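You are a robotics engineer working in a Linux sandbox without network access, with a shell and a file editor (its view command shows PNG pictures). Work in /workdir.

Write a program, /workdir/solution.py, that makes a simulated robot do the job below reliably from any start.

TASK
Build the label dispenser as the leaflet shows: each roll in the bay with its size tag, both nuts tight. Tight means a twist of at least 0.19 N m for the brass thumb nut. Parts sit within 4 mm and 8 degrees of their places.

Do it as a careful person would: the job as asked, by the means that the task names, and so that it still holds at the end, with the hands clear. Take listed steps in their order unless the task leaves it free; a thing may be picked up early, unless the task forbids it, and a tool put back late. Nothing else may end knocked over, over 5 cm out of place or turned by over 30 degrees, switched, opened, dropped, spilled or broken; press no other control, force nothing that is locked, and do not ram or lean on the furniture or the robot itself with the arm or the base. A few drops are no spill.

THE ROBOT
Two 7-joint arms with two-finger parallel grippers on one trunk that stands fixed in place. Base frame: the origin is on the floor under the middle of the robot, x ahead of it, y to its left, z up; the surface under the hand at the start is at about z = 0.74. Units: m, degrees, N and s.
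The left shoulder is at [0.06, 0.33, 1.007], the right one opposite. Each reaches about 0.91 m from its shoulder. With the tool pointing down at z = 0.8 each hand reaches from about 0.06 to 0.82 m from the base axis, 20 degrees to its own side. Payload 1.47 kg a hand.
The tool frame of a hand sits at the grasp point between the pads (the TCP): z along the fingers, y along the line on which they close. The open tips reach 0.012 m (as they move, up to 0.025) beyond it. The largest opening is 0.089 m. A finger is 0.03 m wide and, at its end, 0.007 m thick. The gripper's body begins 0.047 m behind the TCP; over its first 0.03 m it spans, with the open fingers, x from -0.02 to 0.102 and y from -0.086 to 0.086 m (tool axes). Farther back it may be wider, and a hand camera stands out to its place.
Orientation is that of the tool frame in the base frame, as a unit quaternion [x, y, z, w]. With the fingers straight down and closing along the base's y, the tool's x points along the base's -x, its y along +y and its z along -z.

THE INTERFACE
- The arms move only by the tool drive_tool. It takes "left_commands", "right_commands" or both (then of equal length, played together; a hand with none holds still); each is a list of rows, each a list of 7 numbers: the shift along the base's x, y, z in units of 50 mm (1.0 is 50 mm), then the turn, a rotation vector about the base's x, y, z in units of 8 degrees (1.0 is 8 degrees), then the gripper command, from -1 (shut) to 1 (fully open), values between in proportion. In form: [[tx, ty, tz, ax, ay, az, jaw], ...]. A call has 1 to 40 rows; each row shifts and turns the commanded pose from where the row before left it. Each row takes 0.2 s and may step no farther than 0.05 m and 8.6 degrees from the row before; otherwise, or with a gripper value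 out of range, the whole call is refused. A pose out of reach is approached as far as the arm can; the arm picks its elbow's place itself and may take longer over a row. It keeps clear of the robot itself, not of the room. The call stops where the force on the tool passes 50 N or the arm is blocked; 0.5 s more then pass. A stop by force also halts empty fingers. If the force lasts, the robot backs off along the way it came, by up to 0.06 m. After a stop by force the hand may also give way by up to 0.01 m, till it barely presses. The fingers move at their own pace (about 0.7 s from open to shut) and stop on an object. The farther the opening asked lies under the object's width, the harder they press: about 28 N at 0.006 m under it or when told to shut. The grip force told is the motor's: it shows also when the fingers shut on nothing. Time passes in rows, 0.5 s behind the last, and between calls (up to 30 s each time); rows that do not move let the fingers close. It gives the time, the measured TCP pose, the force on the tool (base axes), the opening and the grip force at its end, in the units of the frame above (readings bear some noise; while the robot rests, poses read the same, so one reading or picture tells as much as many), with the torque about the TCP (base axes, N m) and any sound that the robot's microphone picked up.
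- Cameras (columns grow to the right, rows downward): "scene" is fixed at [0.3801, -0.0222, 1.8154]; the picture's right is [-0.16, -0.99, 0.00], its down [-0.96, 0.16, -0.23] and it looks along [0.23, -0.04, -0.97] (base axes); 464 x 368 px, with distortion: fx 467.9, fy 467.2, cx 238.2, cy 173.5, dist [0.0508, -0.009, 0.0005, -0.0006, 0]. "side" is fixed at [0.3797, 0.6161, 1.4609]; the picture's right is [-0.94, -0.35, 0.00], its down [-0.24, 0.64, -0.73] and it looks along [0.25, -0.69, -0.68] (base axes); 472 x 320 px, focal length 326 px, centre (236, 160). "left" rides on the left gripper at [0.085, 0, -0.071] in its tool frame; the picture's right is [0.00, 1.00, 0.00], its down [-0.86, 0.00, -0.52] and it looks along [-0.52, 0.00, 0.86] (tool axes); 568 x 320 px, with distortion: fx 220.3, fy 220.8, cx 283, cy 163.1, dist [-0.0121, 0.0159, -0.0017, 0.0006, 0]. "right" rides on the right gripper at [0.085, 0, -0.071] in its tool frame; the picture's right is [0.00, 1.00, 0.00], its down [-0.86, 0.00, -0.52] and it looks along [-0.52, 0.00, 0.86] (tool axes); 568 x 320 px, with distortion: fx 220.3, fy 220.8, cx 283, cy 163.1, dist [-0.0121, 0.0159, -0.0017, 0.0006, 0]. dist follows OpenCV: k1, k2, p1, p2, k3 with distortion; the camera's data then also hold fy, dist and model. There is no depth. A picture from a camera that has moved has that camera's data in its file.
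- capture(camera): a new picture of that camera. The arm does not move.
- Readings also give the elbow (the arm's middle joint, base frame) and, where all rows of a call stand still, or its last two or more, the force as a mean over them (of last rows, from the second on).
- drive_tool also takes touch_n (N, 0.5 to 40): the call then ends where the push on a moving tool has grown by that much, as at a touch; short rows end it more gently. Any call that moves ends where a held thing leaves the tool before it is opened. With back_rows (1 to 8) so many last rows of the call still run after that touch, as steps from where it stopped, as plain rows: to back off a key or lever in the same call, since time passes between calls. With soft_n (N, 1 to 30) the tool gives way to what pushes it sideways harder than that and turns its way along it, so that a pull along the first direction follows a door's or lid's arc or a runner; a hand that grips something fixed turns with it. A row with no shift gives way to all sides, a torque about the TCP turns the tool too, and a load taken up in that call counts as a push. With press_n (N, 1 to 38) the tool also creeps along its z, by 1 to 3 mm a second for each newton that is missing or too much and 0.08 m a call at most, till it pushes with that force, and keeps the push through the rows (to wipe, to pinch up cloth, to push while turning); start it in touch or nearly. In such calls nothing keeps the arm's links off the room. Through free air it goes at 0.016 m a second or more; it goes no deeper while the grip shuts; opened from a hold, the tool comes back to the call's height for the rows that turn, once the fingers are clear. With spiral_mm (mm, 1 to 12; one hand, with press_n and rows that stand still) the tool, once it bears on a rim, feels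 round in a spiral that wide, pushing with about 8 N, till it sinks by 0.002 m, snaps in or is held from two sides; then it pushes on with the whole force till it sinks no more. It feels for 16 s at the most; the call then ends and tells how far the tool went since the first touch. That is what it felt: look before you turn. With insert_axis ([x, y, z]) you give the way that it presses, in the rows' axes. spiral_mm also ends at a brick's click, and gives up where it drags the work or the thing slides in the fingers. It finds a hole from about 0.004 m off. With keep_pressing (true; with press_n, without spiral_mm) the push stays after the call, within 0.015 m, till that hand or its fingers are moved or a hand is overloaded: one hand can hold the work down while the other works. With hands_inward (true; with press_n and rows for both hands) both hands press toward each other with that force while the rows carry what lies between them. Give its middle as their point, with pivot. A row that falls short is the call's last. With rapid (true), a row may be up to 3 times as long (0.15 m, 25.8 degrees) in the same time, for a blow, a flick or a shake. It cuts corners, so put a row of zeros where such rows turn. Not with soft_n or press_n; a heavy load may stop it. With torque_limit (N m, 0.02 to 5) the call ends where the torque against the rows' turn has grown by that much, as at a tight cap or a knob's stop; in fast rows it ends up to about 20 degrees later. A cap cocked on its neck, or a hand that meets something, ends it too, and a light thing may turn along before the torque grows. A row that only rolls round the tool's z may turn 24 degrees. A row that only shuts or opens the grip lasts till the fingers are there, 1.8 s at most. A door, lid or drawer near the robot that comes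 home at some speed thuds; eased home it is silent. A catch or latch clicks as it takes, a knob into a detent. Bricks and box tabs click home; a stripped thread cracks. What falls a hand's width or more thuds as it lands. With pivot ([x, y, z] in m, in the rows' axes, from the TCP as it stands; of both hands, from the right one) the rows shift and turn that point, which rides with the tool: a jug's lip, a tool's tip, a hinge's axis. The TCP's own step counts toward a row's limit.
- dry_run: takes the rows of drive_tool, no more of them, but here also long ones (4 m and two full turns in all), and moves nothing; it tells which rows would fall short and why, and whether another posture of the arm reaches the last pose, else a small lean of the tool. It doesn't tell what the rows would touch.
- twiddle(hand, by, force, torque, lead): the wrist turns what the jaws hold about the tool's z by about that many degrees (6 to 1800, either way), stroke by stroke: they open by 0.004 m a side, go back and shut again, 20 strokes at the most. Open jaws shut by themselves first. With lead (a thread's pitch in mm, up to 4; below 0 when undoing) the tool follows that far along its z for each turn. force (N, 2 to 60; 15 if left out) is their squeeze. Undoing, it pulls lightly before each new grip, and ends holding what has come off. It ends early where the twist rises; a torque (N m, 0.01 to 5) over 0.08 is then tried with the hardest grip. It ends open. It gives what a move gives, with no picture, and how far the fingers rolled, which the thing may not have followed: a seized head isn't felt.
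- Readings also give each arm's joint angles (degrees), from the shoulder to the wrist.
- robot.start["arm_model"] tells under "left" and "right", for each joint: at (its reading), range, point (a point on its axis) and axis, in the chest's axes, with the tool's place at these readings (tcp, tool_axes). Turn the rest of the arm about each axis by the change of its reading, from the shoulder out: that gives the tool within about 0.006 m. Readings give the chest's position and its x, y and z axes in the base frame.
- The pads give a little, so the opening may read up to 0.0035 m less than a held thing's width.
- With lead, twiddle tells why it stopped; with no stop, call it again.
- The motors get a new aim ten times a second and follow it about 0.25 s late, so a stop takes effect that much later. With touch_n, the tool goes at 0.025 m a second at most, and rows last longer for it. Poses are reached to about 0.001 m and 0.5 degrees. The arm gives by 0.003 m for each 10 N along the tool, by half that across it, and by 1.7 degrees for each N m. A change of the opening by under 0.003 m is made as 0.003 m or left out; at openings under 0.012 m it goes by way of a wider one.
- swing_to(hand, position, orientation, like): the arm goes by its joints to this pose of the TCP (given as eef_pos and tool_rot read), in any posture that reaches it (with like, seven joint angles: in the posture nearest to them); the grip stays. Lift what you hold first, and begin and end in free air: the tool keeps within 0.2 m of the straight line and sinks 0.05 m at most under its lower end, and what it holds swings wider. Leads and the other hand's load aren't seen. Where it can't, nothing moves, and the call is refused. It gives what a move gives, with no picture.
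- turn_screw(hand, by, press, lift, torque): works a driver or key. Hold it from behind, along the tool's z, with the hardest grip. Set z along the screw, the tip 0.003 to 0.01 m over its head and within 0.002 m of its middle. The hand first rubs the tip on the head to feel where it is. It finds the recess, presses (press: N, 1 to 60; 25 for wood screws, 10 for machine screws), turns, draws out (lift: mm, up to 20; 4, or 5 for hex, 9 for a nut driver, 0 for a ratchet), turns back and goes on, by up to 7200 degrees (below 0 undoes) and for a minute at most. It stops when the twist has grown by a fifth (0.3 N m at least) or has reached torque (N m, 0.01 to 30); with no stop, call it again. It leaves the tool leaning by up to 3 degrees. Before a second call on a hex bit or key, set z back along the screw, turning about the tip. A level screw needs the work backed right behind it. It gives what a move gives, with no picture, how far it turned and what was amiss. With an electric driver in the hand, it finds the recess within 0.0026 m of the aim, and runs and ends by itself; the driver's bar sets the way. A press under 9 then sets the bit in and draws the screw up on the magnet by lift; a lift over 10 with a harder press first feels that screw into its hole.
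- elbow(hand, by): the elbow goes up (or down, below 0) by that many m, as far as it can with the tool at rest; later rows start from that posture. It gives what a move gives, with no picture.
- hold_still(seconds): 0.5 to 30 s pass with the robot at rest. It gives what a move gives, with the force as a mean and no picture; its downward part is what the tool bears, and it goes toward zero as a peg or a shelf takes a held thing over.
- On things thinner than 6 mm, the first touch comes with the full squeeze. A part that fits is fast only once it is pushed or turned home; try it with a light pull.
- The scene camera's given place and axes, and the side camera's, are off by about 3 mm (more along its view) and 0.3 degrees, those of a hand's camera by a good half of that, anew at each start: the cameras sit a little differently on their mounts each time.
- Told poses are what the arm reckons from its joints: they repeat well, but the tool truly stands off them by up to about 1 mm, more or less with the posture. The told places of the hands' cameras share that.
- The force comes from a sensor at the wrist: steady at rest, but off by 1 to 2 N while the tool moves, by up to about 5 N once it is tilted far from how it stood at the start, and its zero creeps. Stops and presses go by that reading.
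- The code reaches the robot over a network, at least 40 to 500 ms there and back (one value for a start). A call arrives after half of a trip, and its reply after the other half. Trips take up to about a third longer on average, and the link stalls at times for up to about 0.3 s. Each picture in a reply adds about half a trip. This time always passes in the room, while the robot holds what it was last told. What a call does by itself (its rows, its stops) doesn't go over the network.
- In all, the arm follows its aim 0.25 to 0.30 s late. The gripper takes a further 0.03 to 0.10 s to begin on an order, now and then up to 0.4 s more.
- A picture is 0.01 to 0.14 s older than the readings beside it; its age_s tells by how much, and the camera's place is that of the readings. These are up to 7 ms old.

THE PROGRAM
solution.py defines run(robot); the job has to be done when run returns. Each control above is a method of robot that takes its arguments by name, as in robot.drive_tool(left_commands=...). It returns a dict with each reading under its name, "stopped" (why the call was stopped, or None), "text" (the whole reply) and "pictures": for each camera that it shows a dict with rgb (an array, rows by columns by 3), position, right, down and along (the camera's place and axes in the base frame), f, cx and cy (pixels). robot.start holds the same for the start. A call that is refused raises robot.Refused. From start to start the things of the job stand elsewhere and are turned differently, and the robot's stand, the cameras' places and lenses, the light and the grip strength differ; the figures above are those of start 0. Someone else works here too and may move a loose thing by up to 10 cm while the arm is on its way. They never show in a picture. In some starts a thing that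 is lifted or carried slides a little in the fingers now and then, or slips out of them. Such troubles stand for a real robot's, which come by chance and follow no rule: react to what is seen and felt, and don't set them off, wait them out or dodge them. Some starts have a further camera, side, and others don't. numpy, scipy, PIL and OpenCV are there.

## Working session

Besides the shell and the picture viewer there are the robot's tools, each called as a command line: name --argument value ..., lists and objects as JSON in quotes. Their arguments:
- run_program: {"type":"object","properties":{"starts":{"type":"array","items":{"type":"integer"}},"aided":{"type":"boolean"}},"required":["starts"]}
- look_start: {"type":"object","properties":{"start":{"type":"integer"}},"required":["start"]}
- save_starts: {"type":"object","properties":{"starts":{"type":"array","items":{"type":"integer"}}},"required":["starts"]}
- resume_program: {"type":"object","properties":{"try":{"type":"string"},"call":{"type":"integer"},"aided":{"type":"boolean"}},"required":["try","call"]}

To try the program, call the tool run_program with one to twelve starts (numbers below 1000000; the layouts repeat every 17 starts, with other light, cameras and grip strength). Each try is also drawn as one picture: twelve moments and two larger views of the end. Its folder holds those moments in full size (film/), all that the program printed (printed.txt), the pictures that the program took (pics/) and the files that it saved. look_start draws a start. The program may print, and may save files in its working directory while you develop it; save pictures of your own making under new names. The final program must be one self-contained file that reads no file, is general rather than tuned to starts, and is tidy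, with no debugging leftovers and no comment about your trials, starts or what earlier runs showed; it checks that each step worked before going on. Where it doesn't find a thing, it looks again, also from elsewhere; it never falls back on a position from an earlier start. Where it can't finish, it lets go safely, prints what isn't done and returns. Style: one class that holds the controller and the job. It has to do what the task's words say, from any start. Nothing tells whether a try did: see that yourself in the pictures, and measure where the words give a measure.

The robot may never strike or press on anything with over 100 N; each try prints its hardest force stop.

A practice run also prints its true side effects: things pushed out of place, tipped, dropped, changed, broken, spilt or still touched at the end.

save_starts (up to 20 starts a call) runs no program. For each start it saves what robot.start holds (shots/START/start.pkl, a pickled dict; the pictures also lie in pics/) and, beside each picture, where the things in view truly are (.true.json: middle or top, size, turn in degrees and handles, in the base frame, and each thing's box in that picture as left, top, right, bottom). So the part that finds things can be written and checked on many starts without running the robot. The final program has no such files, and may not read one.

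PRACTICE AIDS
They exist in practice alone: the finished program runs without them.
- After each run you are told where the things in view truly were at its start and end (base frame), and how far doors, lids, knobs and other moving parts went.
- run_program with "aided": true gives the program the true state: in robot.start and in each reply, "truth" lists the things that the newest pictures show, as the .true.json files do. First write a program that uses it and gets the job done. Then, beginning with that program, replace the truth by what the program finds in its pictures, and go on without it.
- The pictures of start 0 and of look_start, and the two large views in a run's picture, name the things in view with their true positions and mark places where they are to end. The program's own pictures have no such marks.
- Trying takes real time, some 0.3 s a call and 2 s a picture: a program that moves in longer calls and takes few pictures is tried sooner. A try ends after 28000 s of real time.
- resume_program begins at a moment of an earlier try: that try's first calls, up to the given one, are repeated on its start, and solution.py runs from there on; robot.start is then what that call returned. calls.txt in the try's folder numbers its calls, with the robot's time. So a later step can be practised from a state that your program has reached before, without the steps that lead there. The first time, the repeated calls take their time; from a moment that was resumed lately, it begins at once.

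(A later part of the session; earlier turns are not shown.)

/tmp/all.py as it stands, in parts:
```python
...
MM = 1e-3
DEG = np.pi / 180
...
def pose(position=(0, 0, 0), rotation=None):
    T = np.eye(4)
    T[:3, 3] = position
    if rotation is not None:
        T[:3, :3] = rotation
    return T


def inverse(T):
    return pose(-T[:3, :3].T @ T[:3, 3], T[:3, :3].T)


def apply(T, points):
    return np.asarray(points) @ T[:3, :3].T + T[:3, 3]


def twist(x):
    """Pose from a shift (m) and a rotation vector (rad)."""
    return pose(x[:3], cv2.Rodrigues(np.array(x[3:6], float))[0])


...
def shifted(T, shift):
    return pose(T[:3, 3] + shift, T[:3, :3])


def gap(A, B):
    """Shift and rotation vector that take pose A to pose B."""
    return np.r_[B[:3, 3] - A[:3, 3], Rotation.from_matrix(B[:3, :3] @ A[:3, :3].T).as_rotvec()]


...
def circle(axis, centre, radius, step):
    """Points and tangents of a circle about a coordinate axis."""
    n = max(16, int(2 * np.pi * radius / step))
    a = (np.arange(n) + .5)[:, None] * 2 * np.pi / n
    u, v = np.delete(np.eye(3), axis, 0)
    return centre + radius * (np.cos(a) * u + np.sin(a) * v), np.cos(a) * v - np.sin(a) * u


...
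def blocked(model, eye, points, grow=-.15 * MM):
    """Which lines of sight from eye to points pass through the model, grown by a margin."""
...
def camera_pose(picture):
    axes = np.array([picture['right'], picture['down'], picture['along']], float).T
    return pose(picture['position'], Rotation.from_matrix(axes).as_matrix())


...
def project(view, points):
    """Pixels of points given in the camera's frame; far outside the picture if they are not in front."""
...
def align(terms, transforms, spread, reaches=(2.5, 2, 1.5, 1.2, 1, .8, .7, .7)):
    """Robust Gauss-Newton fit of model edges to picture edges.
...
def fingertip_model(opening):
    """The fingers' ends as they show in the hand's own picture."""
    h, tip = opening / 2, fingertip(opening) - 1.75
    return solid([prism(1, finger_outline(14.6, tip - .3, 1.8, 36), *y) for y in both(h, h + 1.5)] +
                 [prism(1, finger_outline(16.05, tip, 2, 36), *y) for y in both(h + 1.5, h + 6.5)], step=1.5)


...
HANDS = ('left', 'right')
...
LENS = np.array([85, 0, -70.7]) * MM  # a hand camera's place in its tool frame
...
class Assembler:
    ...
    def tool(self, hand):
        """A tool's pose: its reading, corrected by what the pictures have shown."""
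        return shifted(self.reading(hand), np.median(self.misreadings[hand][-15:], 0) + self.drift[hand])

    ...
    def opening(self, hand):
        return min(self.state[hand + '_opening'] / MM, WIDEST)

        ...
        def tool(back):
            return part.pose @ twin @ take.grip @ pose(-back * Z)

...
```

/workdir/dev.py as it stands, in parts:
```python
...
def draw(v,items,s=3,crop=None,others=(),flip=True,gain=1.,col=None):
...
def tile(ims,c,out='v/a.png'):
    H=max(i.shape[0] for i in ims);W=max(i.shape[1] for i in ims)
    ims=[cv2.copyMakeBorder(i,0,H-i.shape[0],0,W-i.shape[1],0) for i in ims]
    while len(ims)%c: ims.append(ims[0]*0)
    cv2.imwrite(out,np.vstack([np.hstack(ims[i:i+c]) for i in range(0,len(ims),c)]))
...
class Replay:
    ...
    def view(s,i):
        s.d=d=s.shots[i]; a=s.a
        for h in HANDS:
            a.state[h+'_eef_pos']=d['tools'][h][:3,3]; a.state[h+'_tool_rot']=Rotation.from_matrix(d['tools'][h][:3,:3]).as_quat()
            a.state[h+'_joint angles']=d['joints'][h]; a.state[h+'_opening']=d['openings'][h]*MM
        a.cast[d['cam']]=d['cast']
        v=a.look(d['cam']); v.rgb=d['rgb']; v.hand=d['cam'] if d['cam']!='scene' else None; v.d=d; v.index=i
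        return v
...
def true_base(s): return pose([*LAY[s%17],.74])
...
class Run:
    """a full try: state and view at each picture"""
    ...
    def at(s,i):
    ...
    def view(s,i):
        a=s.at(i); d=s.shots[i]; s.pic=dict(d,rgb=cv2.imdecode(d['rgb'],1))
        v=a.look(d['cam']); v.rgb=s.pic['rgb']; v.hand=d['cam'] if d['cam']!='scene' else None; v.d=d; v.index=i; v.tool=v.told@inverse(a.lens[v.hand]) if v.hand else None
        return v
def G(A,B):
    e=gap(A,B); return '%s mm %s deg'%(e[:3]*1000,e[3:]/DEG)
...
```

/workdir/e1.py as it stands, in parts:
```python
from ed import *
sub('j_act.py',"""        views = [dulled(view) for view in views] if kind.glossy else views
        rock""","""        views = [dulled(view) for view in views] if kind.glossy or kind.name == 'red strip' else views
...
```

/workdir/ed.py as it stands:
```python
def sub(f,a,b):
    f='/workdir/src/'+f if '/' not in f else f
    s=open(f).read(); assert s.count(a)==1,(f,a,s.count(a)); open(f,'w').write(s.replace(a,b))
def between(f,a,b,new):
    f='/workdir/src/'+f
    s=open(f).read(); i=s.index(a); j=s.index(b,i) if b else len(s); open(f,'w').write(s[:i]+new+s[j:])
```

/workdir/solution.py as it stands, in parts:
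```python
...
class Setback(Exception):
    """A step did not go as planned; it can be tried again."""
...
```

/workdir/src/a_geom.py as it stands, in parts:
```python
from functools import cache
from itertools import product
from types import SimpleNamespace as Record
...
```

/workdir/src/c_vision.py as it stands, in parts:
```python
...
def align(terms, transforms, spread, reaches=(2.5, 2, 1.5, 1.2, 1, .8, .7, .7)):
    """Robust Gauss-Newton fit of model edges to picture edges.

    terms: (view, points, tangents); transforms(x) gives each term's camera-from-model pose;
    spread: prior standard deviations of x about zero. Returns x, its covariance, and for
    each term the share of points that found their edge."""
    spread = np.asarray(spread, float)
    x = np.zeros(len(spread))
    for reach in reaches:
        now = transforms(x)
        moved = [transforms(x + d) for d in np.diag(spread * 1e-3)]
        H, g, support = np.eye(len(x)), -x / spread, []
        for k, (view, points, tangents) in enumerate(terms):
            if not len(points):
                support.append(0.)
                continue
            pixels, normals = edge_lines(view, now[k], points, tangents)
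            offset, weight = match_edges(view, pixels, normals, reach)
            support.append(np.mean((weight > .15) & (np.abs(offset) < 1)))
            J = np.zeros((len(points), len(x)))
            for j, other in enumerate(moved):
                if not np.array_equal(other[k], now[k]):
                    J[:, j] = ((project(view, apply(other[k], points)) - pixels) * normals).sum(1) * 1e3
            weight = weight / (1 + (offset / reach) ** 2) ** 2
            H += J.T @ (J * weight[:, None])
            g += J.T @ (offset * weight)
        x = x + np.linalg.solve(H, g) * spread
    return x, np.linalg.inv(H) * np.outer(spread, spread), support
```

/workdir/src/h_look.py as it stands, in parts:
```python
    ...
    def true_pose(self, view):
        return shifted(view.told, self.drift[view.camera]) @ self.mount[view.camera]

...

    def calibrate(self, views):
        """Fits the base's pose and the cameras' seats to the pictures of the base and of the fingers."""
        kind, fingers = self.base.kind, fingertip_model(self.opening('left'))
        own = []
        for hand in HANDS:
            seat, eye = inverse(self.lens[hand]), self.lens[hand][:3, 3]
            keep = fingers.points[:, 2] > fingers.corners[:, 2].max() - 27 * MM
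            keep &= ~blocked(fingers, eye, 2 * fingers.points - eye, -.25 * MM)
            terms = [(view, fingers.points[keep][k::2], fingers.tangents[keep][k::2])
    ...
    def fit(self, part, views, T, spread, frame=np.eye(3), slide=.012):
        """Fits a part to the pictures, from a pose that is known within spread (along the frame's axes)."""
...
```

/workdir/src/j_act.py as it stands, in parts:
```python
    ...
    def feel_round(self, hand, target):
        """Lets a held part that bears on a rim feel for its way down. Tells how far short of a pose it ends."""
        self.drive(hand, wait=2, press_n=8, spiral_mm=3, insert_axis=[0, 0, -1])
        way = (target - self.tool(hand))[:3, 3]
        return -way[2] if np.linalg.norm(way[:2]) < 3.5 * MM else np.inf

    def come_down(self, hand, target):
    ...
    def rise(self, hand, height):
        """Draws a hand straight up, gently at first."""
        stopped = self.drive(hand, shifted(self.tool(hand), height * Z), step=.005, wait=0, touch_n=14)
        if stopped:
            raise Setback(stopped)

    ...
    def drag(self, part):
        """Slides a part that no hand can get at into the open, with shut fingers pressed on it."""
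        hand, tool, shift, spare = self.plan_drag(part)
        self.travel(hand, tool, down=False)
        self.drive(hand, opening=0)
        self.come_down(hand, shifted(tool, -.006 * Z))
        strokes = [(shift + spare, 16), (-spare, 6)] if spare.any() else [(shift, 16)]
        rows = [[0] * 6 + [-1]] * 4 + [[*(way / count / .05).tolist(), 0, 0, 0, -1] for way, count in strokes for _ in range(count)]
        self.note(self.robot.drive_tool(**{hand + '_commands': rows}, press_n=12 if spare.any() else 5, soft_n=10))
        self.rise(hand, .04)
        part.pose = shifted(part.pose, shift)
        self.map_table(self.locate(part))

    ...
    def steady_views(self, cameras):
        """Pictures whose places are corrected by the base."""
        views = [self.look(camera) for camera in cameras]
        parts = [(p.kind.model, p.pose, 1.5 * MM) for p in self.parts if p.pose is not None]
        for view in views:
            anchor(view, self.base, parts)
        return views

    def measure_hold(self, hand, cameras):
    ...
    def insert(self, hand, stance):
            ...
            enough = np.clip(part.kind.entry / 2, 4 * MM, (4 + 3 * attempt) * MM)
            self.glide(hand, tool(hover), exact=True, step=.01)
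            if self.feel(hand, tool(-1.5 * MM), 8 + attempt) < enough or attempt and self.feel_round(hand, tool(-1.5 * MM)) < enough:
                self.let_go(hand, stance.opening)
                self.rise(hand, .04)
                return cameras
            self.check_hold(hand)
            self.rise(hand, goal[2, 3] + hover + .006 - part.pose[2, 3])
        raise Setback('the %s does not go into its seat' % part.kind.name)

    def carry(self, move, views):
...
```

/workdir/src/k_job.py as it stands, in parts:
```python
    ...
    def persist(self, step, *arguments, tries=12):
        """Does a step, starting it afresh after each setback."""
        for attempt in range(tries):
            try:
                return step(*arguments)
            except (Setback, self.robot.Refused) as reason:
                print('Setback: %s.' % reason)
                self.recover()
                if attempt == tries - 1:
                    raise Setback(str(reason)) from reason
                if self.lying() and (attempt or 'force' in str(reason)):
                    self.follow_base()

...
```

```bash
cd /workdir && export OMP_NUM_THREADS=1 OPENBLAS_NUM_THREADS=1 && cat > t74.py <<'E'
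from dev import *
R=Run('026_start178')
for i,d in enumerate(R.shots):
    if d['cam']=='left' and (i<12 or 100<i<155 or i%5==0):
        T=d['tools']['left']; C=camera_pose(d); n=d['snap']; L=inverse(shifted(T,-n['drift']['left']))@C
        print(i,(L[:3,3]-LENS)*1000,gap(n['lens']['left'],L)[3:]/DEG,'mis',n['misreadings']['left'][-1]*1000,'age',d.get('age_s'),'held',n['held']['left'],'open %.1f'%d['openings']['left'])
E
python t74.py
```

```text
4 [ 0.03  0.18 -0.17] [0.41 0.21 0.26] mis [-0.16  0.83 -0.68] age 0.041 held None open 88.8
5 [-0.  0.  0.] [ 0.11  0.12 -0.1 ] mis [-0.11  0.61 -0.84] age 0.038 held None open 88.8
6 [-0.27 -0.   -0.3 ] [0.1  0.23 0.04] mis [-0.13  0.52 -0.36] age 0.031 held None open 88.8
11 [-0.3   1.15  0.09] [ 0.48  0.12 -0.06] mis [-0.45 -0.64 -0.81] age 0.026 held None open 88.8
20 [-0.02  0.46 -0.1 ] [0.06 0.09 0.1 ] mis [ 0.21  0.78 -0.6 ] age 0.018 held None open 88.8
40 [-0.02  0.32 -0.27] [ 0.06 -0.01  0.06] mis [-0.22  0.75 -0.34] age 0.024 held None open 88.8
45 [1.45 0.48 0.59] [ 0.01 -0.46 -0.13] mis [-0.61  1.05 -1.98] age 0.047 held None open 88.8
65 [ 0.13  0.02 -0.01] [ 0.08  0.15 -0.08] mis [-0.07  0.57 -0.7 ] age 0.05 held None open 88.8
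85 [-0.04  0.13 -0.04] [-0.06  0.03  0.03] mis [-0.09  0.6  -0.64] age 0.047 held None open 88.8
102 [-0.14 -0.19 -0.14] [-0.04  0.09 -0.05] mis [ 0.06  0.38 -0.5 ] age 0.019 held None open 88.8
103 [ 0.17  0.14 -0.16] [ 0.1   0.06 -0.03] mis [-0.1   0.25 -0.59] age 0.024 held None open 88.8
104 [ 0.35 -0.17 -0.14] [-0.04  0.05 -0.1 ] mis [-0.45  0.27 -0.7 ] age 0.042 held None open 29.9
105 [-0.22 -0.09 -0.3 ] [ 0.03  0.09 -0.07] mis [-0.03  0.41 -0.33] age 0.018 held None open 88.8
106 [ 0.35 -0.15  0.03] [ 0.04  0.05 -0.09] mis [ 0.3   0.52 -0.64] age 0.049 held None open 88.8
107 [ 0.04  0.33 -0.03] [ 0.13  0.05 -0.07] mis [-0.41  0.36 -0.63] age 0.043 held None open 38.0
108 [0.03 0.1  0.07] [ 0.15  0.13 -0.16] mis [-0.05  0.31 -0.7 ] age 0.039 held None open 88.3
109 [-0.09 -0.28  0.05] [-0.03  0.17  0.01] mis [-0.35  0.26 -0.63] age 0.026 held None open 88.3
110 [-0.05 -0.14 -0.22] [-0.06  0.16 -0.04] mis [-0.25  0.56 -0.43] age 0.04 held None open 88.3
111 [ 0.01  0.   -0.06] [ 0.11  0.15 -0.05] mis [-0.09  0.42 -0.57] age 0.017 held None open 88.3
112 [ 0.01 -0.09  0.09] [ 0.03  0.03 -0.06] mis [-0.    0.4  -0.72] age 0.03 held None open 83.5
113 [-0.21  0.25  0.03] [ 0.16  0.1  -0.05] mis [-0.39  0.24 -0.67] age 0.021 held None open 88.8
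114 [-0.02 -0.37  0.01] [-0.13  0.17  0.04] mis [-0.47  0.29 -0.64] age 0.048 held None open 88.8
115 [-0.08  0.21 -0.16] [ 0.12  0.05 -0.11] mis [ 0.01  0.62 -0.57] age 0.035 held None open 38.0
116 [-0.13 -0.13  0.21] [-0.    0.11 -0.07] mis [-0.29  0.16 -0.68] age 0.017 held 9 open 26.0
118 [-0.2  -0.06 -0.21] [ 0.02  0.14 -0.03] mis [-0.31  0.31 -0.34] age 0.028 held 9 open 26.0
120 [-0.06  0.09 -0.11] [-0.05  0.17 -0.03] mis [-0.15  0.32 -0.5 ] age 0.03 held 9 open 26.0
122 [0.47 0.34 0.22] [0.03 0.06 0.04] mis [ 0.23  0.48 -1.1 ] age 0.023 held None open 38.0
124 [0.15 0.02 0.03] [ 0.13  0.08 -0.04] mis [ 0.    0.31 -0.66] age 0.034 held None open 88.8
125 [-0.1  -0.12  0.1 ] [-0.13  0.05 -0.18] mis [ 0.02  0.24 -0.66] age 0.025 held None open 88.8
126 [-0.05  0.03 -0.24] [ 0.09  0.11 -0.07] mis [-0.22  0.35 -0.41] age 0.046 held None open 88.8
127 [0.09 0.46 0.02] [ 0.1  0.1 -0. ] mis [ 0.29  0.48 -0.69] age 0.045 held None open 88.8
128 [-0.36  0.21 -0.2 ] [-0.15  0.04 -0.07] mis [ 0.18  0.07 -0.36] age 0.037 held None open 88.8
129 [ 0.03 -0.16  0.12] [ 0.09  0.06 -0.18] mis [-0.06  0.48 -0.78] age 0.032 held None open 88.8
130 [-0.11 -0.48 -0.02] [-0.01  0.13 -0.06] mis [-0.33  0.73 -0.64] age 0.018 held None open 88.8
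131 [ 0.01 -0.11  0.01] [ 0.02 -0.02 -0.11] mis [ 0.    0.22 -0.67] age 0.038 held None open 88.8
132 [0.06 0.48 0.25] [ 0.03  0.05 -0.05] mis [-0.43  0.64 -0.9 ] age 0.029 held None open 88.8
133 [0.07 0.33 0.17] [ 0.11  0.1  -0.01] mis [ 0.13  0.02 -0.84] age 0.039 held None open 88.8
134 [0.02 0.17 0.01] [ 0.21  0.04 -0.07] mis [-0.22  0.29 -0.71] age 0.019 held None open 38.0
135 [0.14 0.   0.1 ] [ 0.1   0.15 -0.04] mis [-0.03  0.15 -0.73] age 0.021 held 10 open 26.0
137 [ 0.24  0.02 -0.07] [ 0.12 -0.   -0.03] mis [-0.05  0.08 -0.57] age 0.043 held 10 open 26.0
139 [0.1  0.13 0.4 ] [0.04 0.01 0.02] mis [-0.16  0.18 -1.09] age 0.038 held 10 open 26.0
141 [ 0.07 -0.09 -0.19] [ 0.13  0.08 -0.14] mis [ 0.06  0.18 -0.47] age 0.044 held 10 open 24.8
143 [0.13 0.73 0.07] [0.17 0.08 0.03] mis [-0.78  0.08 -0.75] age 0.04 held 10 open 24.8
145 [-0.05 -0.09 -0.2 ] [ 0.15  0.09 -0.18] mis [ 0.04  0.28 -0.49] age 0.033 held 10 open 24.8
147 [-0.27  0.21  0.61] [ 0.11  0.   -0.02] mis [-0.26  0.48 -1.32] age 0.04 held 10 open 24.8
149 [-0.16 -0.05 -0.48] [ 0.09  0.14 -0.03] mis [ 0.    0.39 -0.23] age 0.024 held 10 open 24.8
185 [-0.03  0.13 -0.2 ] [ 0.01  0.16 -0.12] mis [-0.03  0.24 -0.51] age 0.019 held None open 88.3
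190 [ 0.01  0.   -0.18] [-0.01  0.07 -0.07] mis [-0.25  0.48 -0.56] age 0.03 held None open 88.3
195 [ 0.04 -0.23  0.17] [ 0.03  0.07 -0.08] mis [-0.32  0.64 -0.73] age 0.035 held None open 88.3
210 [ 0.05  0.07 -0.03] [-0.03  0.07 -0.01] mis [-0.1   0.36 -0.78] age 0.022 held None open 88.3
225 [-0.09  0.12 -0.1 ] [ 0.12  0.03 -0.04] mis [-0.19  0.39 -0.68] age 0.029 held None open 14.7
230 [ 0.24  0.25 -0.06] [ 0.02  0.11 -0.03] mis [ 0.25  0.27 -0.79] age 0.025 held None open 88.8
240 [ 0.05 -0.04  0.17] [ 0.08 -0.04 -0.07] mis [-0.12  0.4  -0.88] age 0.03 held None open 88.8
245 [ 0.17 -0.06 -0.33] [ 0.17  0.05 -0.05] mis [-0.28  0.33 -0.32] age 0.045 held 15 open 68.1
260 [ 0.24 -0.06 -0.09] [ 0.13  0.03 -0.08] mis [-0.06  0.19 -0.53] age 0.038 held None open 83.5
270 [-0.22  0.11 -0.14] [ 0.16  0.08 -0.09] mis [-0.3   0.6  -0.52] age 0.05 held 17 open 75.7
285 [-0.   -0.04 -0.1 ] [ 0.13 -0.01 -0.09] mis [-0.06  0.3  -0.7 ] age 0.021 held 18 open 63.7
295 [ 0.24 -0.35  0.08] [ 0.12 -0.09 -0.1 ] mis [ 0.29  0.07 -0.87] age 0.034 held 18 open 63.7
```

```bash
cd /workdir && export OMP_NUM_THREADS=1 OPENBLAS_NUM_THREADS=1 && cat > t75.py <<'E'
from dev import *
R=Run('026_start178'); ims=[]
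for i in (5,104,116,120,134,139,145,225):
    v=R.view(i); a=R.at(i)
    ims.append(draw(v,[(fingertip_model(a.opening('left')),a.tool('left')),(a.base.kind.model,a.base.pose)],s=3 if i>5 else 1.5,crop=(208,130,358,320) if i>5 else (130,0,430,320),gain=1.5))
tile(ims,4)
E
python t75.py; grep -n "truth\|dispenser base" runs/026_start178/calls.txt | head -3
```

```text
(no output)
```

View /workdir/v/a.png

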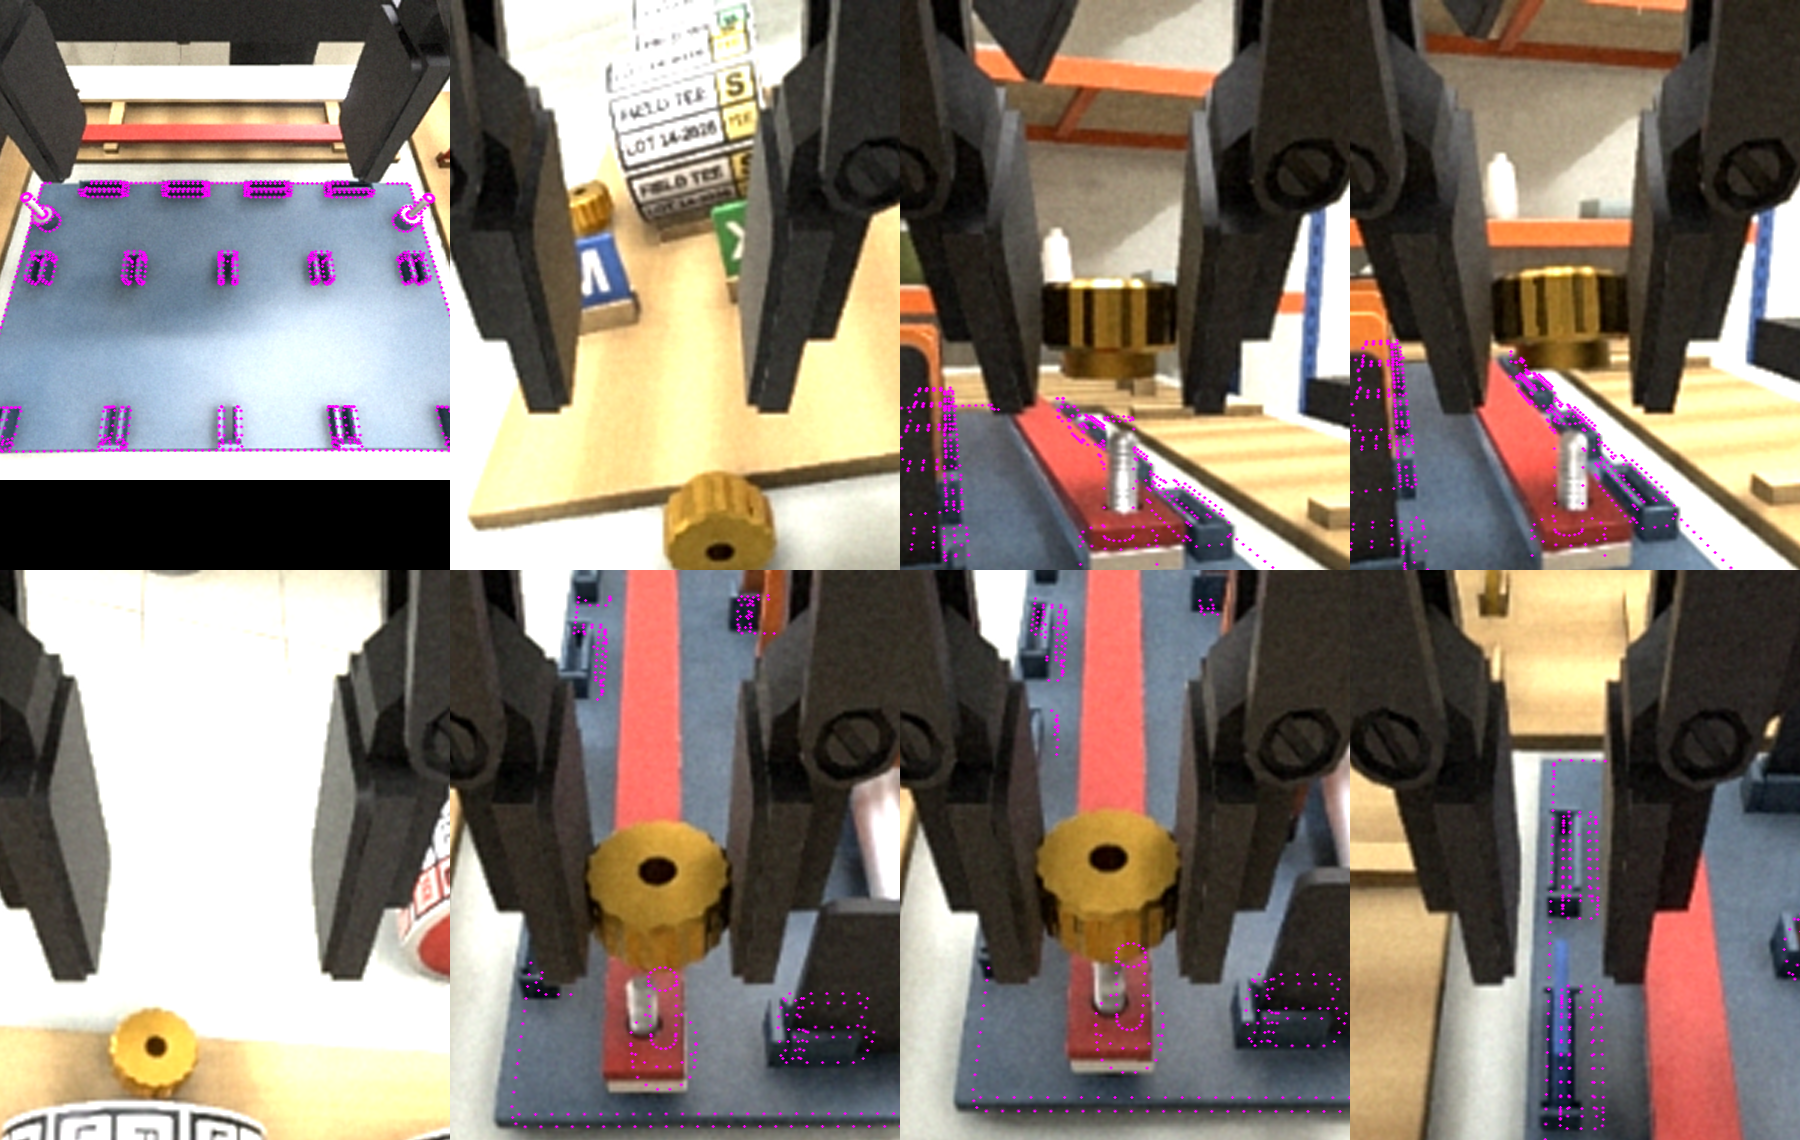

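```bash
cd /workdir && export OMP_NUM_THREADS=1 OPENBLAS_NUM_THREADS=1 && cat > t76.py <<'E'
from dev import *
def overlay(v,a,hand,mount,crop,s=5,gain=2.):
    f=fingertip_model(v.d['openings'][hand]); eye=a.lens[hand][:3,3]
    keep=f.points[:,2]>f.corners[:,2].max()-27*MM; keep&=~blocked(f,eye,2*f.points-eye,-.25*MM)
    uv=project(v,apply(inverse(a.lens[hand]@mount),f.points[keep]))
    im=cv2.resize(np.ascontiguousarray(np.clip(255*(v.rgb/255)**.6,0,255).astype(np.uint8)[:,:,::-1]),None,fx=s,fy=s,interpolation=cv2.INTER_CUBIC)
    for u in (uv+.5)*s-.5: cv2.circle(im,(int(u[0]*16),int(u[1]*16)),18,(0,255,0),-1,cv2.LINE_AA,4)
    return np.hstack([im[c[1]*s:c[3]*s,c[0]*s:c[2]*s] for c in crop])
if __name__=='__main__':
  R=Run('026_start178'); ims=[]
  for i in (4,5,6,1):
    v=R.view(i); a=R.at(i); print(v.centre,v.focal,G(np.eye(4),a.mount[v.hand]))
    ims.append(overlay(v,a,v.hand,a.mount[v.hand],[(125,180,210,300),(365,180,450,300)]))
  tile(ims,2)
E
python t76.py
```

```text
[283.  163.1] [220.3 220.8] [-0.28  0.89 -1.15] mm [-0.29 -0.09 -0.02] deg
[283.  163.1] [220.3 220.8] [-0.28  0.89 -1.15] mm [-0.29 -0.09 -0.02] deg
[283.  163.1] [220.3 220.8] [-0.28  0.89 -1.15] mm [-0.29 -0.09 -0.02] deg
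[283.  163.1] [220.3 220.8] [ 1.37 -0.01 -0.86] mm [0.01 0.04 0.05] deg
```

View /workdir/v/a.png

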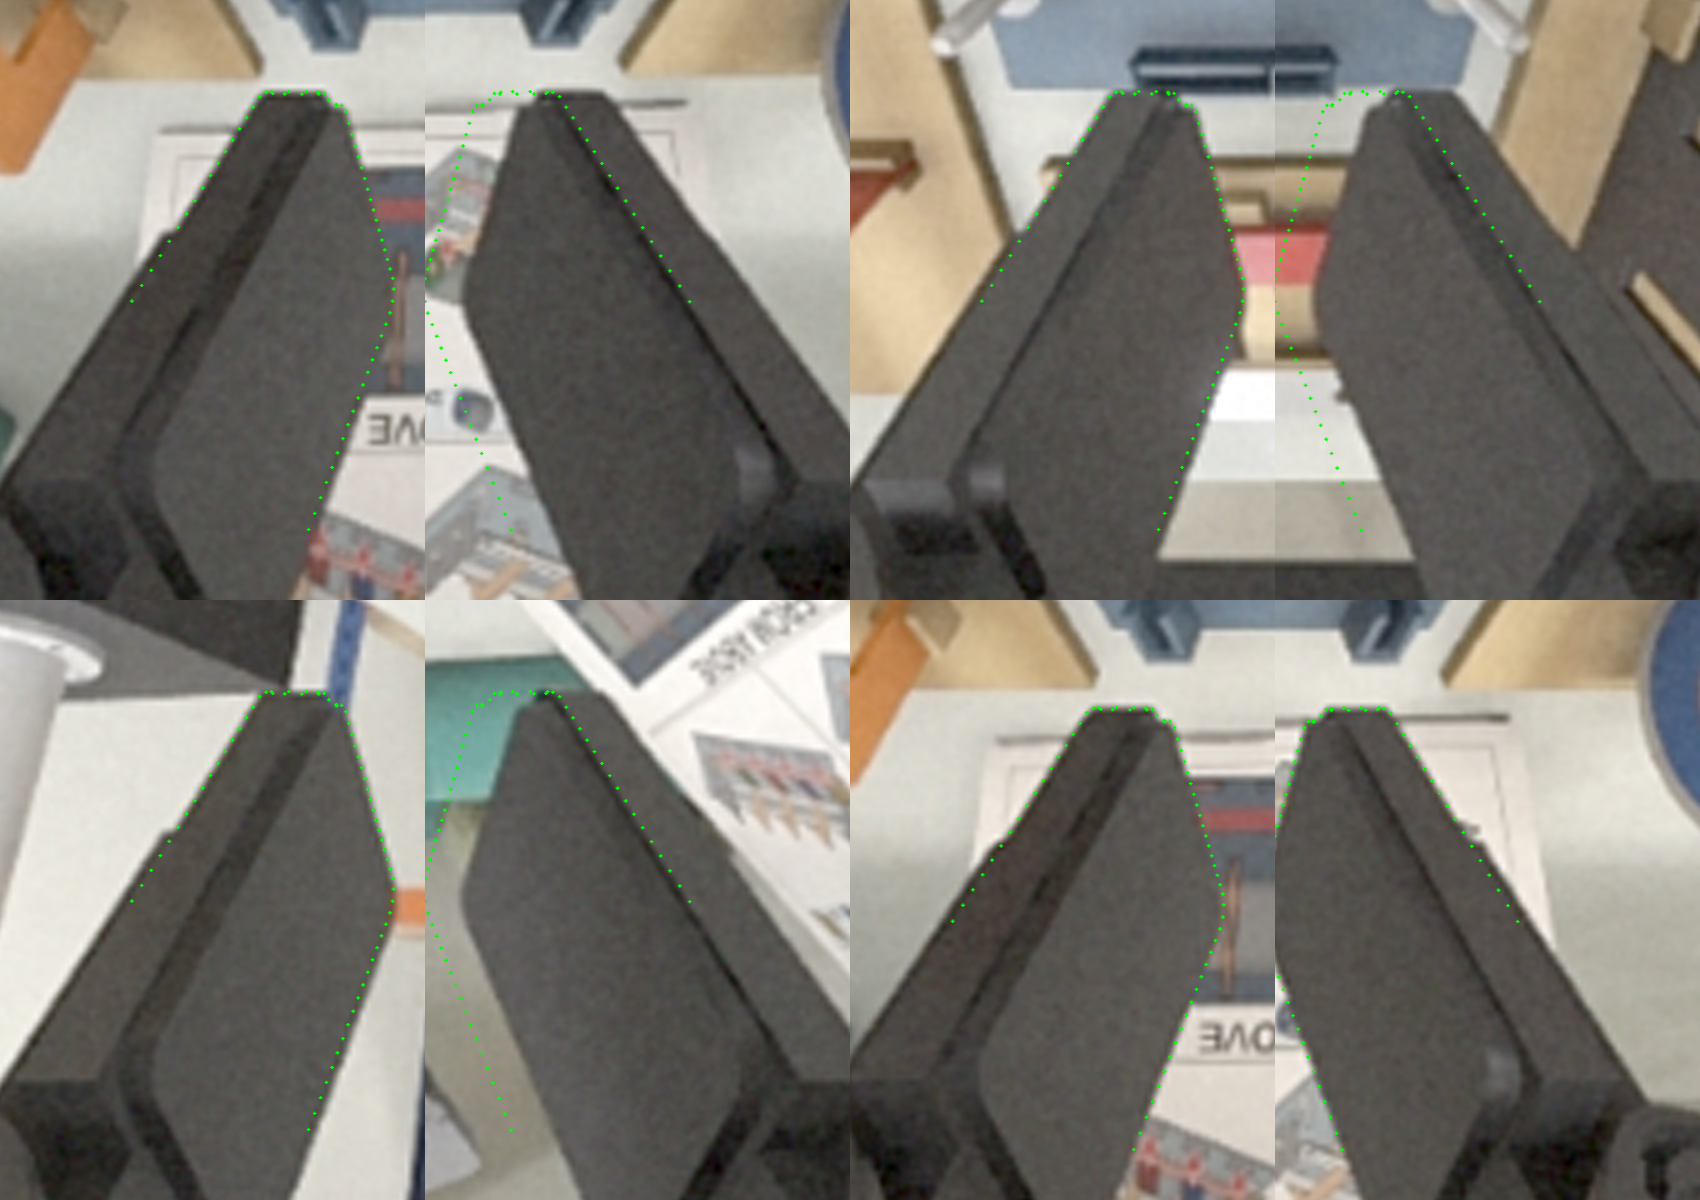

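```bash
cd /workdir && export OMP_NUM_THREADS=1 OPENBLAS_NUM_THREADS=1 && ls runs | cut -c1-3 | uniq -c | tr '\n' ' '; cat > t77.py <<'E'
from dev import *
for d in sorted(glob.glob('runs/0[12][94-6]*/shots.pkl')):
    try: R=Run(d[:-10])
    except Exception as e: continue
    if R.shots[0]['cam']!='scene' or len(R.shots)<8: continue
    views=[R.view(i) for i in range(1,7)]; a=R.a; fingers=fingertip_model(views[0].d['openings']['left'])
    for hand in HANDS:
        seat, eye = inverse(a.lens[hand]), a.lens[hand][:3, 3]
        keep = fingers.points[:, 2] > fingers.corners[:, 2].max() - 27 * MM
        keep &= ~blocked(fingers, eye, 2 * fingers.points - eye, -.25 * MM)
        terms = [(view, fingers.points[keep][k::2], fingers.tangents[keep][k::2]) for k, view in zip((0, 1, 0), (v for v in views if v.camera == hand))]
        def run(start,reaches):
            x,_,s=align(terms, lambda x: [inverse(pose(start)@twist(x)) @ seat] * len(terms), [2 * MM] * 3 + [.17 * DEG] * 3, reaches)
            return np.mean(s),(start+x[:3])*1000
        s0,x0=run(np.zeros(3),(7, 6, 5, 4, 3, 3, 2, 2, 1.5, 1, 1, .7)); t=time.time()
        fits=[run(np.array(st)*MM,(5,4,3,2,1.5,1,.7)) for st in product((-3,0,3),(-3,0,3),(-5,0,5))]
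        s1,x1=max(fits,key=lambda f:f[0])
        print(d[5:-10],hand,'%.2f'%s0,x0.round(1),'%.2f'%s1,x1.round(1),'hits',sum(np.linalg.norm(f[1]-x1)<.7 for f in fits),'%.1fs'%(time.time()-t),'<<<' if np.linalg.norm(x1-x0)>.7 else '')
E
python t77.py
```

```text
      1 002       1 003       1 005       1 006       1 007       1 008       1 009       2 010       8 011       1 012      10 013       1 014       3 015       1 016       1 017       1 018      12 019       6 020       1 021       6 022       1 023       6 024       6 025      12 026 014_start5 left 0.90 [1.2 1.6 1.5] 0.92 [1.3 1.7 1.5] hits 9 0.5s 
014_start5 right 0.94 [-1.5  2.6  3.4] 0.94 [-1.6  2.5  3.4] hits 6 0.5s 
015_start0 left 0.92 [-0.5  2.3  0.5] 0.92 [-0.5  2.4  0.5] hits 8 0.5s 
015_start0 right 0.94 [-0.6  2.3 -3.3] 0.94 [-0.8  2.4 -3.4] hits 8 0.5s 
015_start15 left 0.89 [ 0.5 -0.7 -0.9] 0.90 [ 0.5 -0.6 -0.8] hits 11 0.5s 
015_start15 right 0.90 [1.2 0.4 1.7] 0.92 [1.3 0.5 1.8] hits 11 0.5s 
015_start22 left 0.93 [0.4 1.4 3.4] 0.95 [0.3 1.5 3.5] hits 8 0.5s 
015_start22 right 0.87 [0.8 0.9 1.8] 0.89 [0.9 1.  1.7] hits 8 0.5s Traceback (most recent call last):
  File "/workdir/t77.py", line 5, in <module>
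    if R.shots[0]['cam']!='scene' or len(R.shots)<8: continue
       ~~~~~~~^^^
IndexError: list index out of range
```

```bash
cd /workdir && export OMP_NUM_THREADS=1 OPENBLAS_NUM_THREADS=1 && sed -i "s/if R.shots\[0\]\['cam'\]!='scene' or len(R.shots)<8/if len(R.shots)<8 or R.shots[0]['cam']!='scene'/; s#runs/0\[12\]\[94-6\]\*/shots.pkl#runs/0[12][9023456]*/shots.pkl#" t77.py && python t77.py > /tmp/o.txt 2>&1; wc -l /tmp/o.txt; grep "<<<" /tmp/o.txt; awk '{print $3}' /tmp/o.txt | sort | head -8 | tr '\n' ' '; echo; grep -o "hits [0-9]*" /tmp/o.txt | sort | uniq -c; tail -3 /tmp/o.txt
```

```text
102 /tmp/o.txt
026_start178 left 0.56 [-0.3  1.4 -1.4] 0.95 [-2.7  2.2  3.6] hits 6 0.5s <<<
0.56 0.86 0.86 0.86 0.86 0.87 0.87 0.87 
     19 hits 10
     25 hits 11
     14 hits 12
      7 hits 13
      4 hits 14
      1 hits 15
      3 hits 4
      2 hits 6
      4 hits 7
      9 hits 8
     14 hits 9
026_start184 right 0.87 [-0.1  0.2 -2.1] 0.88 [-0.1  0.3 -2.2] hits 12 0.5s 
026_start185 left 0.88 [-0.5  0.4 -0.4] 0.88 [-0.7  0.5 -0.2] hits 12 0.5s 
026_start185 right 0.92 [-0.8  0.1  0.9] 0.92 [-0.9  0.   1. ] hits 12 0.5s 
```

```bash
cd /workdir && grep -n -B8 -A8 "no free way" runs/026_start180/log.txt | cut -c1-220; grep -h "SETBACK" runs/02[456]*/log.txt | sed 's/.*Setback: //; s/ |.*//' | sed 's/row [0-9]*//' | sort | uniq -c | sort -rn
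```

```text
81-c369  p91  t 677 cpu 190   sight e0.88 c0.98 s0.6 [ 0.1 -0.2 -0.3] mm [ 0.  -0.   0.3] deg
82-c372  p91  t 684 cpu 190    short 1.0 F [0.5 0.8 3.6]
83-c374  p91  t 687 cpu 190   clasped w24.8 off -0.9
84-c379  p91  t 695 cpu 190    REFUSED swing_to it found no way there; nothing moved [0.3164728789826856, 0.17132625348159555, 0.8967064592701248] [61.26898378838217, 7.243852203509707, 0.0, 132.65389976106556, -36.79641
85-c381  p91  t 697 cpu 190    REFUSED swing_to it found no way there; nothing moved [0.3164728789826856, 0.17132625348159555, 0.8967064592701248] [61.26898378838217, 7.243852203509707, 0.0, 132.65389976106556, -36.79641
86-c383  p91  t 698 cpu 190    REFUSED swing_to it found no way there; nothing moved [0.3164728789826856, 0.17132625348159555, 0.9367064592701249] [61.838384946555635, 2.5650629665209776, 0.0, 131.06553585483897, -36.609
87-c385  p91  t 700 cpu 191    REFUSED swing_to it found no way there; nothing moved [0.3164728789826856, 0.17132625348159555, 0.9767064592701249] [62.41361813390553, -1.3034348790184742, 0.0, 128.63395528572494, -36.782
88-c387  p91  t 706 cpu 191    short 11.5 F [-0.2  0.6  0.8]
89:c389  p91  t 710 cpu 191   SETBACK <run_path>.Setback: there is no free way for the left hand | e0.88 c0.98 s0.6
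90-c390  p91  t 712 cpu 191 ===== 9 nut
91-c395  p93  t 718 cpu 193   locate nut e0.75 c0.95 s1.3 [271.9 197.9 753. ] axis [-9.7 -2.2 -0.7] moved 2.3
92-c395  p93  t 718 cpu 268   plan nut left 7.9 w26 o32 back0 tilt 33/60 at [2. 0. 1.] ASIDE [322. 192. 762.]
93-c398  p94  t 752 cpu 268   sight e0.90 c0.99 s0.6 [-0.  -0.1 -0.3] mm [-0.   0.   0.1] deg
94-c401  p94  t 759 cpu 268    short 1.3 F [0.  0.8 0.8]
95-c403  p94  t 762 cpu 268   clasped w24.8 off -1.3
96-c408  p94  t 778 cpu 268    short 9.0 F [-0.2  0.8 -1.9]
97-c418  p96  t 796 cpu 271   locate nut e0.84 c0.97 s1.1 [321.4 191.9 756.8] axis [ 0.1  0.3 10. ] moved 3.5
     41 injected drop
     11 there is no free way for the right hand
     10 stopped in  (left hand): the held thing left the tool; the commanded pose is now the measured one
      8 the roller is nowhere to be seen
      8 stopped in  (right hand): the held thing left the tool; the commanded pose is now the measured one
      7 the fingers miss the divider
      6 the fingers touch something on the way to the M tag
      4 there is no free way for the left hand
      4 the fingers miss the XL tag
      3 the red strip does not go into its seat
      3 the fingers touch something on the way to the divider
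      3 the fingers touch something on the way to the XL tag
      3 no hand can get at the divider
      2 the red strip does not stay in its seat
      2 the nut does not stay in its seat
      2 the fingers touch something on the way to the red strip
      2 the fingers touch something on the way to the cheek
      2 the fingers touch something on the way to the S tag
      2 the fingers miss the S tag
      2 the fingers miss the M tag
      2 the XL tag does not go into its seat
      2 the L tag does not go into its seat
      2 the L roll does not stay in its seat
      2 stopped (right hand): the held thing left the tool; the commanded pose is now the measured one
      2 stopped (left hand): the held thing left the tool; the commanded pose is now the measured one
      1 the red strip has been moved
      1 the nut has slid too far in the fingers
      1 the fingers touch something on the way to the nut
      1 the fingers touch something on the way to the S roll
      1 the fingers touch something on the way to the M roll
      1 the XL tag has slid too far in the fingers
      1 the XL roll has slipped out of the fingers
      1 the XL roll does not stay in its seat
      1 the S roll does not stay in its seat
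      1 the M tag has slipped out of the fingers
      1 the M roll does not stay in its seat
      1 no hand can get at the nut
      1 c925  p360 t1882 cpu 448   SETBACK <run_path>._GiveUp
      1 c661  p171 t1136 cpu 212   SETBACK <run_path>._GiveUp
      1 c3580 p915 t6202 cpu2211   SETBACK <run_path>._GiveUp
      1 c3121 p815 t5427 cpu2107   SETBACK <run_path>._GiveUp
      1 c2985 p800 t5861 cpu1047   SETBACK <run_path>._GiveUp
      1 c2669 p715 t4718 cpu2025   SETBACK <run_path>._GiveUp
      1 c2228 p634 t4417 cpu 875   SETBACK <run_path>._GiveUp
      1 c1630 p391 t3211 cpu2067   SETBACK <run_path>._GiveUp
      1 c1547 p466 t2910 cpu1782   SETBACK <run_path>._GiveUp
      1 c1335 p325 t2374 cpu 376   SETBACK <run_path>._GiveUp
      1 c1119 p379 t1927 cpu 471   SETBACK <run_path>._GiveUp
      1 c1108 p245 t2130 cpu1110   SETBACK <run_path>._GiveUp
```

```bash
cd /workdir && export OMP_NUM_THREADS=1 OPENBLAS_NUM_THREADS=1 && cp -r src src_bak026 && python - <<'E'
from ed import *
between('h_look.py',"    def calibrate(self, views):","        for view in views:\n            view.pose = self.true_pose(view)\n\n        spread",'''    def seat_camera(self, hand, views):
        """Fits a hand camera's seat to the fingers in three of its pictures. Gives the edges that it has used."""
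        fingers, eye = fingertip_model(self.opening(hand)), self.lens[hand][:3, 3]
        keep = fingers.points[:, 2] > fingers.corners[:, 2].max() - 27 * MM
        keep &= ~blocked(fingers, eye, 2 * fingers.points - eye, -.25 * MM)
        terms = [(view, fingers.points[keep][k::2], fingers.tangents[keep][k::2]) for k, view in zip((0, 1, 0), views)]

        def fitted(start):
            x, support = align(terms, lambda x: [inverse(self.lens[hand] @ start @ twist(x))] * len(terms),
                               [2 * MM] * 3 + [.17 * DEG] * 3, (5, 4, 3, 2, 1.5, 1, .7))
            return np.mean(support), start @ twist(x)

        starts = np.array(list(product((-3, 0, 3), (-3, 0, 3), (-5, 0, 5)))) * MM
        support, self.mount[hand] = max((fitted(pose(start)) for start in starts), key=lambda fit: fit[0])
        if support < .6:
            raise Setback('the %s fingers do not show clearly' % hand)
        return terms

    def calibrate(self, views):
        """Fits the base's pose and the cameras' seats to the pictures of the base and of the fingers."""
        kind = self.base.kind
        own = [term for hand in HANDS for term in self.seat_camera(hand, [view for view in views if view.camera == hand])]
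''')
sub('c_vision.py','''    spread: prior standard deviations of x about zero. Returns x, its covariance, and for
    each term the share of points that found their edge."""''','''    spread: prior standard deviations of x about zero. Gives x, and for each term the share
    of points that have found their edge."""''')
sub('c_vision.py',"    return x, np.linalg.inv(H) * np.outer(spread, spread), support\n","    return x, support\n")
sub('j_act.py',"""        return -way[2] if np.linalg.norm(way[:2]) < 3.5 * MM else np.inf
""","""        return -way[2] if np.linalg.norm(way[:2]) < (6 if self.held[hand].kind.threaded else 3.5) * MM else np.inf
""")
sub('j_act.py',"""        raise Setback('the %s does not go into its seat' % part.kind.name)
""","""        self.rise(hand, .04)
        raise Setback('the %s does not go into its seat' % part.kind.name)
""")
sub('k_job.py',"""            except (Setback, self.robot.Refused) as reason:
""","""            except (Setback, self.robot.Refused, ValueError) as reason:  # the last: a fit that has nothing to go by
""")
sub('a_geom.py',"from functools import cache\n",'''"""Builds the label dispenser in the leaflet's order, with both arms.

The base and the parts are found by fitting solid models of them to the hand cameras' pictures.
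For each part a grip is planned that suits both where it lies and its seat. Over the seat the
cameras measure how it sits in the fingers; then it is lowered by feel, let go and checked in new
pictures. The nuts are run down to a set twist, which is then tried. A part that has been moved
or has fallen is searched for and taken anew, if need be by way of the table or the other hand.
"""
from functools import cache
''')
E
grep -n "align(" src/*.py; ./build.sh final; python -m pyflakes solution.py 2>&1 | head; cat > t78.py <<'E'
from dev import *
for d in sorted(glob.glob('runs/026*')):
    R=Run(d); views=[R.view(i) for i in range(1,7)]; a=R.at(6); old=R.snaps[0]
    a.base.pose=R.shots[6]['snap']['base']; a.mount={k:np.eye(4) for k in a.mount}; a.drift={k:np.zeros(3) for k in a.drift}; a.table=.74
    t=time.time(); a.calibrate(views)
    print(d[5:],(a.base.pose[:3,3]-true_base(R.n)[:3,3])*1000,'was',(old['base'][:3,3]-true_base(R.n)[:3,3])*1000,[(a.mount[h][:3,3]-old['mount'][h][:3,3])*1000 for h in HANDS],'%.1fs'%(time.time()-t))
E
python t78.py
```

```text
src/c_vision.py:160:def align(terms, transforms, spread, reaches=(2.5, 2, 1.5, 1.2, 1, .8, .7, .7)):
src/e_search.py:252:        T = moved(align(terms, lambda x: backs @ moved(x) if terms else [], spread, stage)[0])
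src/e_search.py:260:        x = align([(view, points, tangents)], lambda x: [inverse(nudged(view.pose, x)) @ base.pose],
src/h_look.py:116:            x, support = align(terms, lambda x: [inverse(self.lens[hand] @ start @ twist(x))] * len(terms),
src/h_look.py:151:        x = align(terms, transforms, np.r_[spread, [.5 * MM] * 6, ([1.5 * MM] * 3 + [.17 * DEG] * 3) * 2,
2223 solution.py
python3.13: No module named pyflakes
026_start172 [-0.68  0.06  0.14] was [-0.67  0.06  0.14] [array([-0.  , -0.01,  0.  ]), array([-0.,  0., -0.])] 3.8s
026_start174 [-0.13  0.65  0.15] was [-0.12  0.65  0.15] [array([ 0.03,  0.02, -0.  ]), array([ 0.01, -0.  ,  0.  ])] 3.9s
026_start176 [ 0.94 -0.64 -0.19] was [ 0.95 -0.64 -0.19] [array([0.04, 0.  , 0.  ]), array([0.02, 0.  , 0.  ])] 3.9s
026_start177 [-0.14  0.19  0.38] was [-0.14  0.19  0.38] [array([ 0.02,  0.01, -0.  ]), array([-0.01,  0.01, -0.  ])] 3.8s
026_start178 [ 0.89  0.5  -0.29] was [ 2.27 -0.24  1.36] [array([-2.44,  1.01,  4.72]), array([-0.21, -0.06,  0.24])] 4.0s
026_start179 [-0.28 -0.64 -0.3 ] was [-0.28 -0.65 -0.31] [array([ 0.04, -0.01,  0.  ]), array([ 0.02, -0.01,  0.  ])] 3.9s
026_start180 [-0.29  0.62  0.22] was [-0.29  0.62  0.22] [array([-0.02,  0.  ,  0.  ]), array([-0.01,  0.01, -0.  ])] 4.0s
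026_start181 [-0.14 -0.54 -0.44] was [-0.14 -0.54 -0.44] [array([-0.02,  0.02, -0.  ]), array([-0.03, -0.01, -0.  ])] 4.1s
026_start182 [-0.09 -0.28  0.15] was [-0.09 -0.27  0.16] [array([ 0.01,  0.01, -0.  ]), array([-0.01,  0.01, -0.  ])] 3.9s
026_start183 [-0.07  0.63  0.26] was [-0.07  0.63  0.28] [array([ 0.  ,  0.01, -0.  ]), array([ 0.01,  0.02, -0.  ])] 4.2s
026_start184 [-0.9  -0.42 -0.37] was [-0.89 -0.41 -0.37] [array([ 0.01, -0.01,  0.  ]), array([-0.  ,  0.02, -0.  ])] 4.1s
026_start185 [-0.15 -0.36 -0.46] was [ 0.21 -0.41 -0.43] [array([-0.09, -0.01,  0.01]), array([-0.18, -0.03,  0.25])] 3.9s
```

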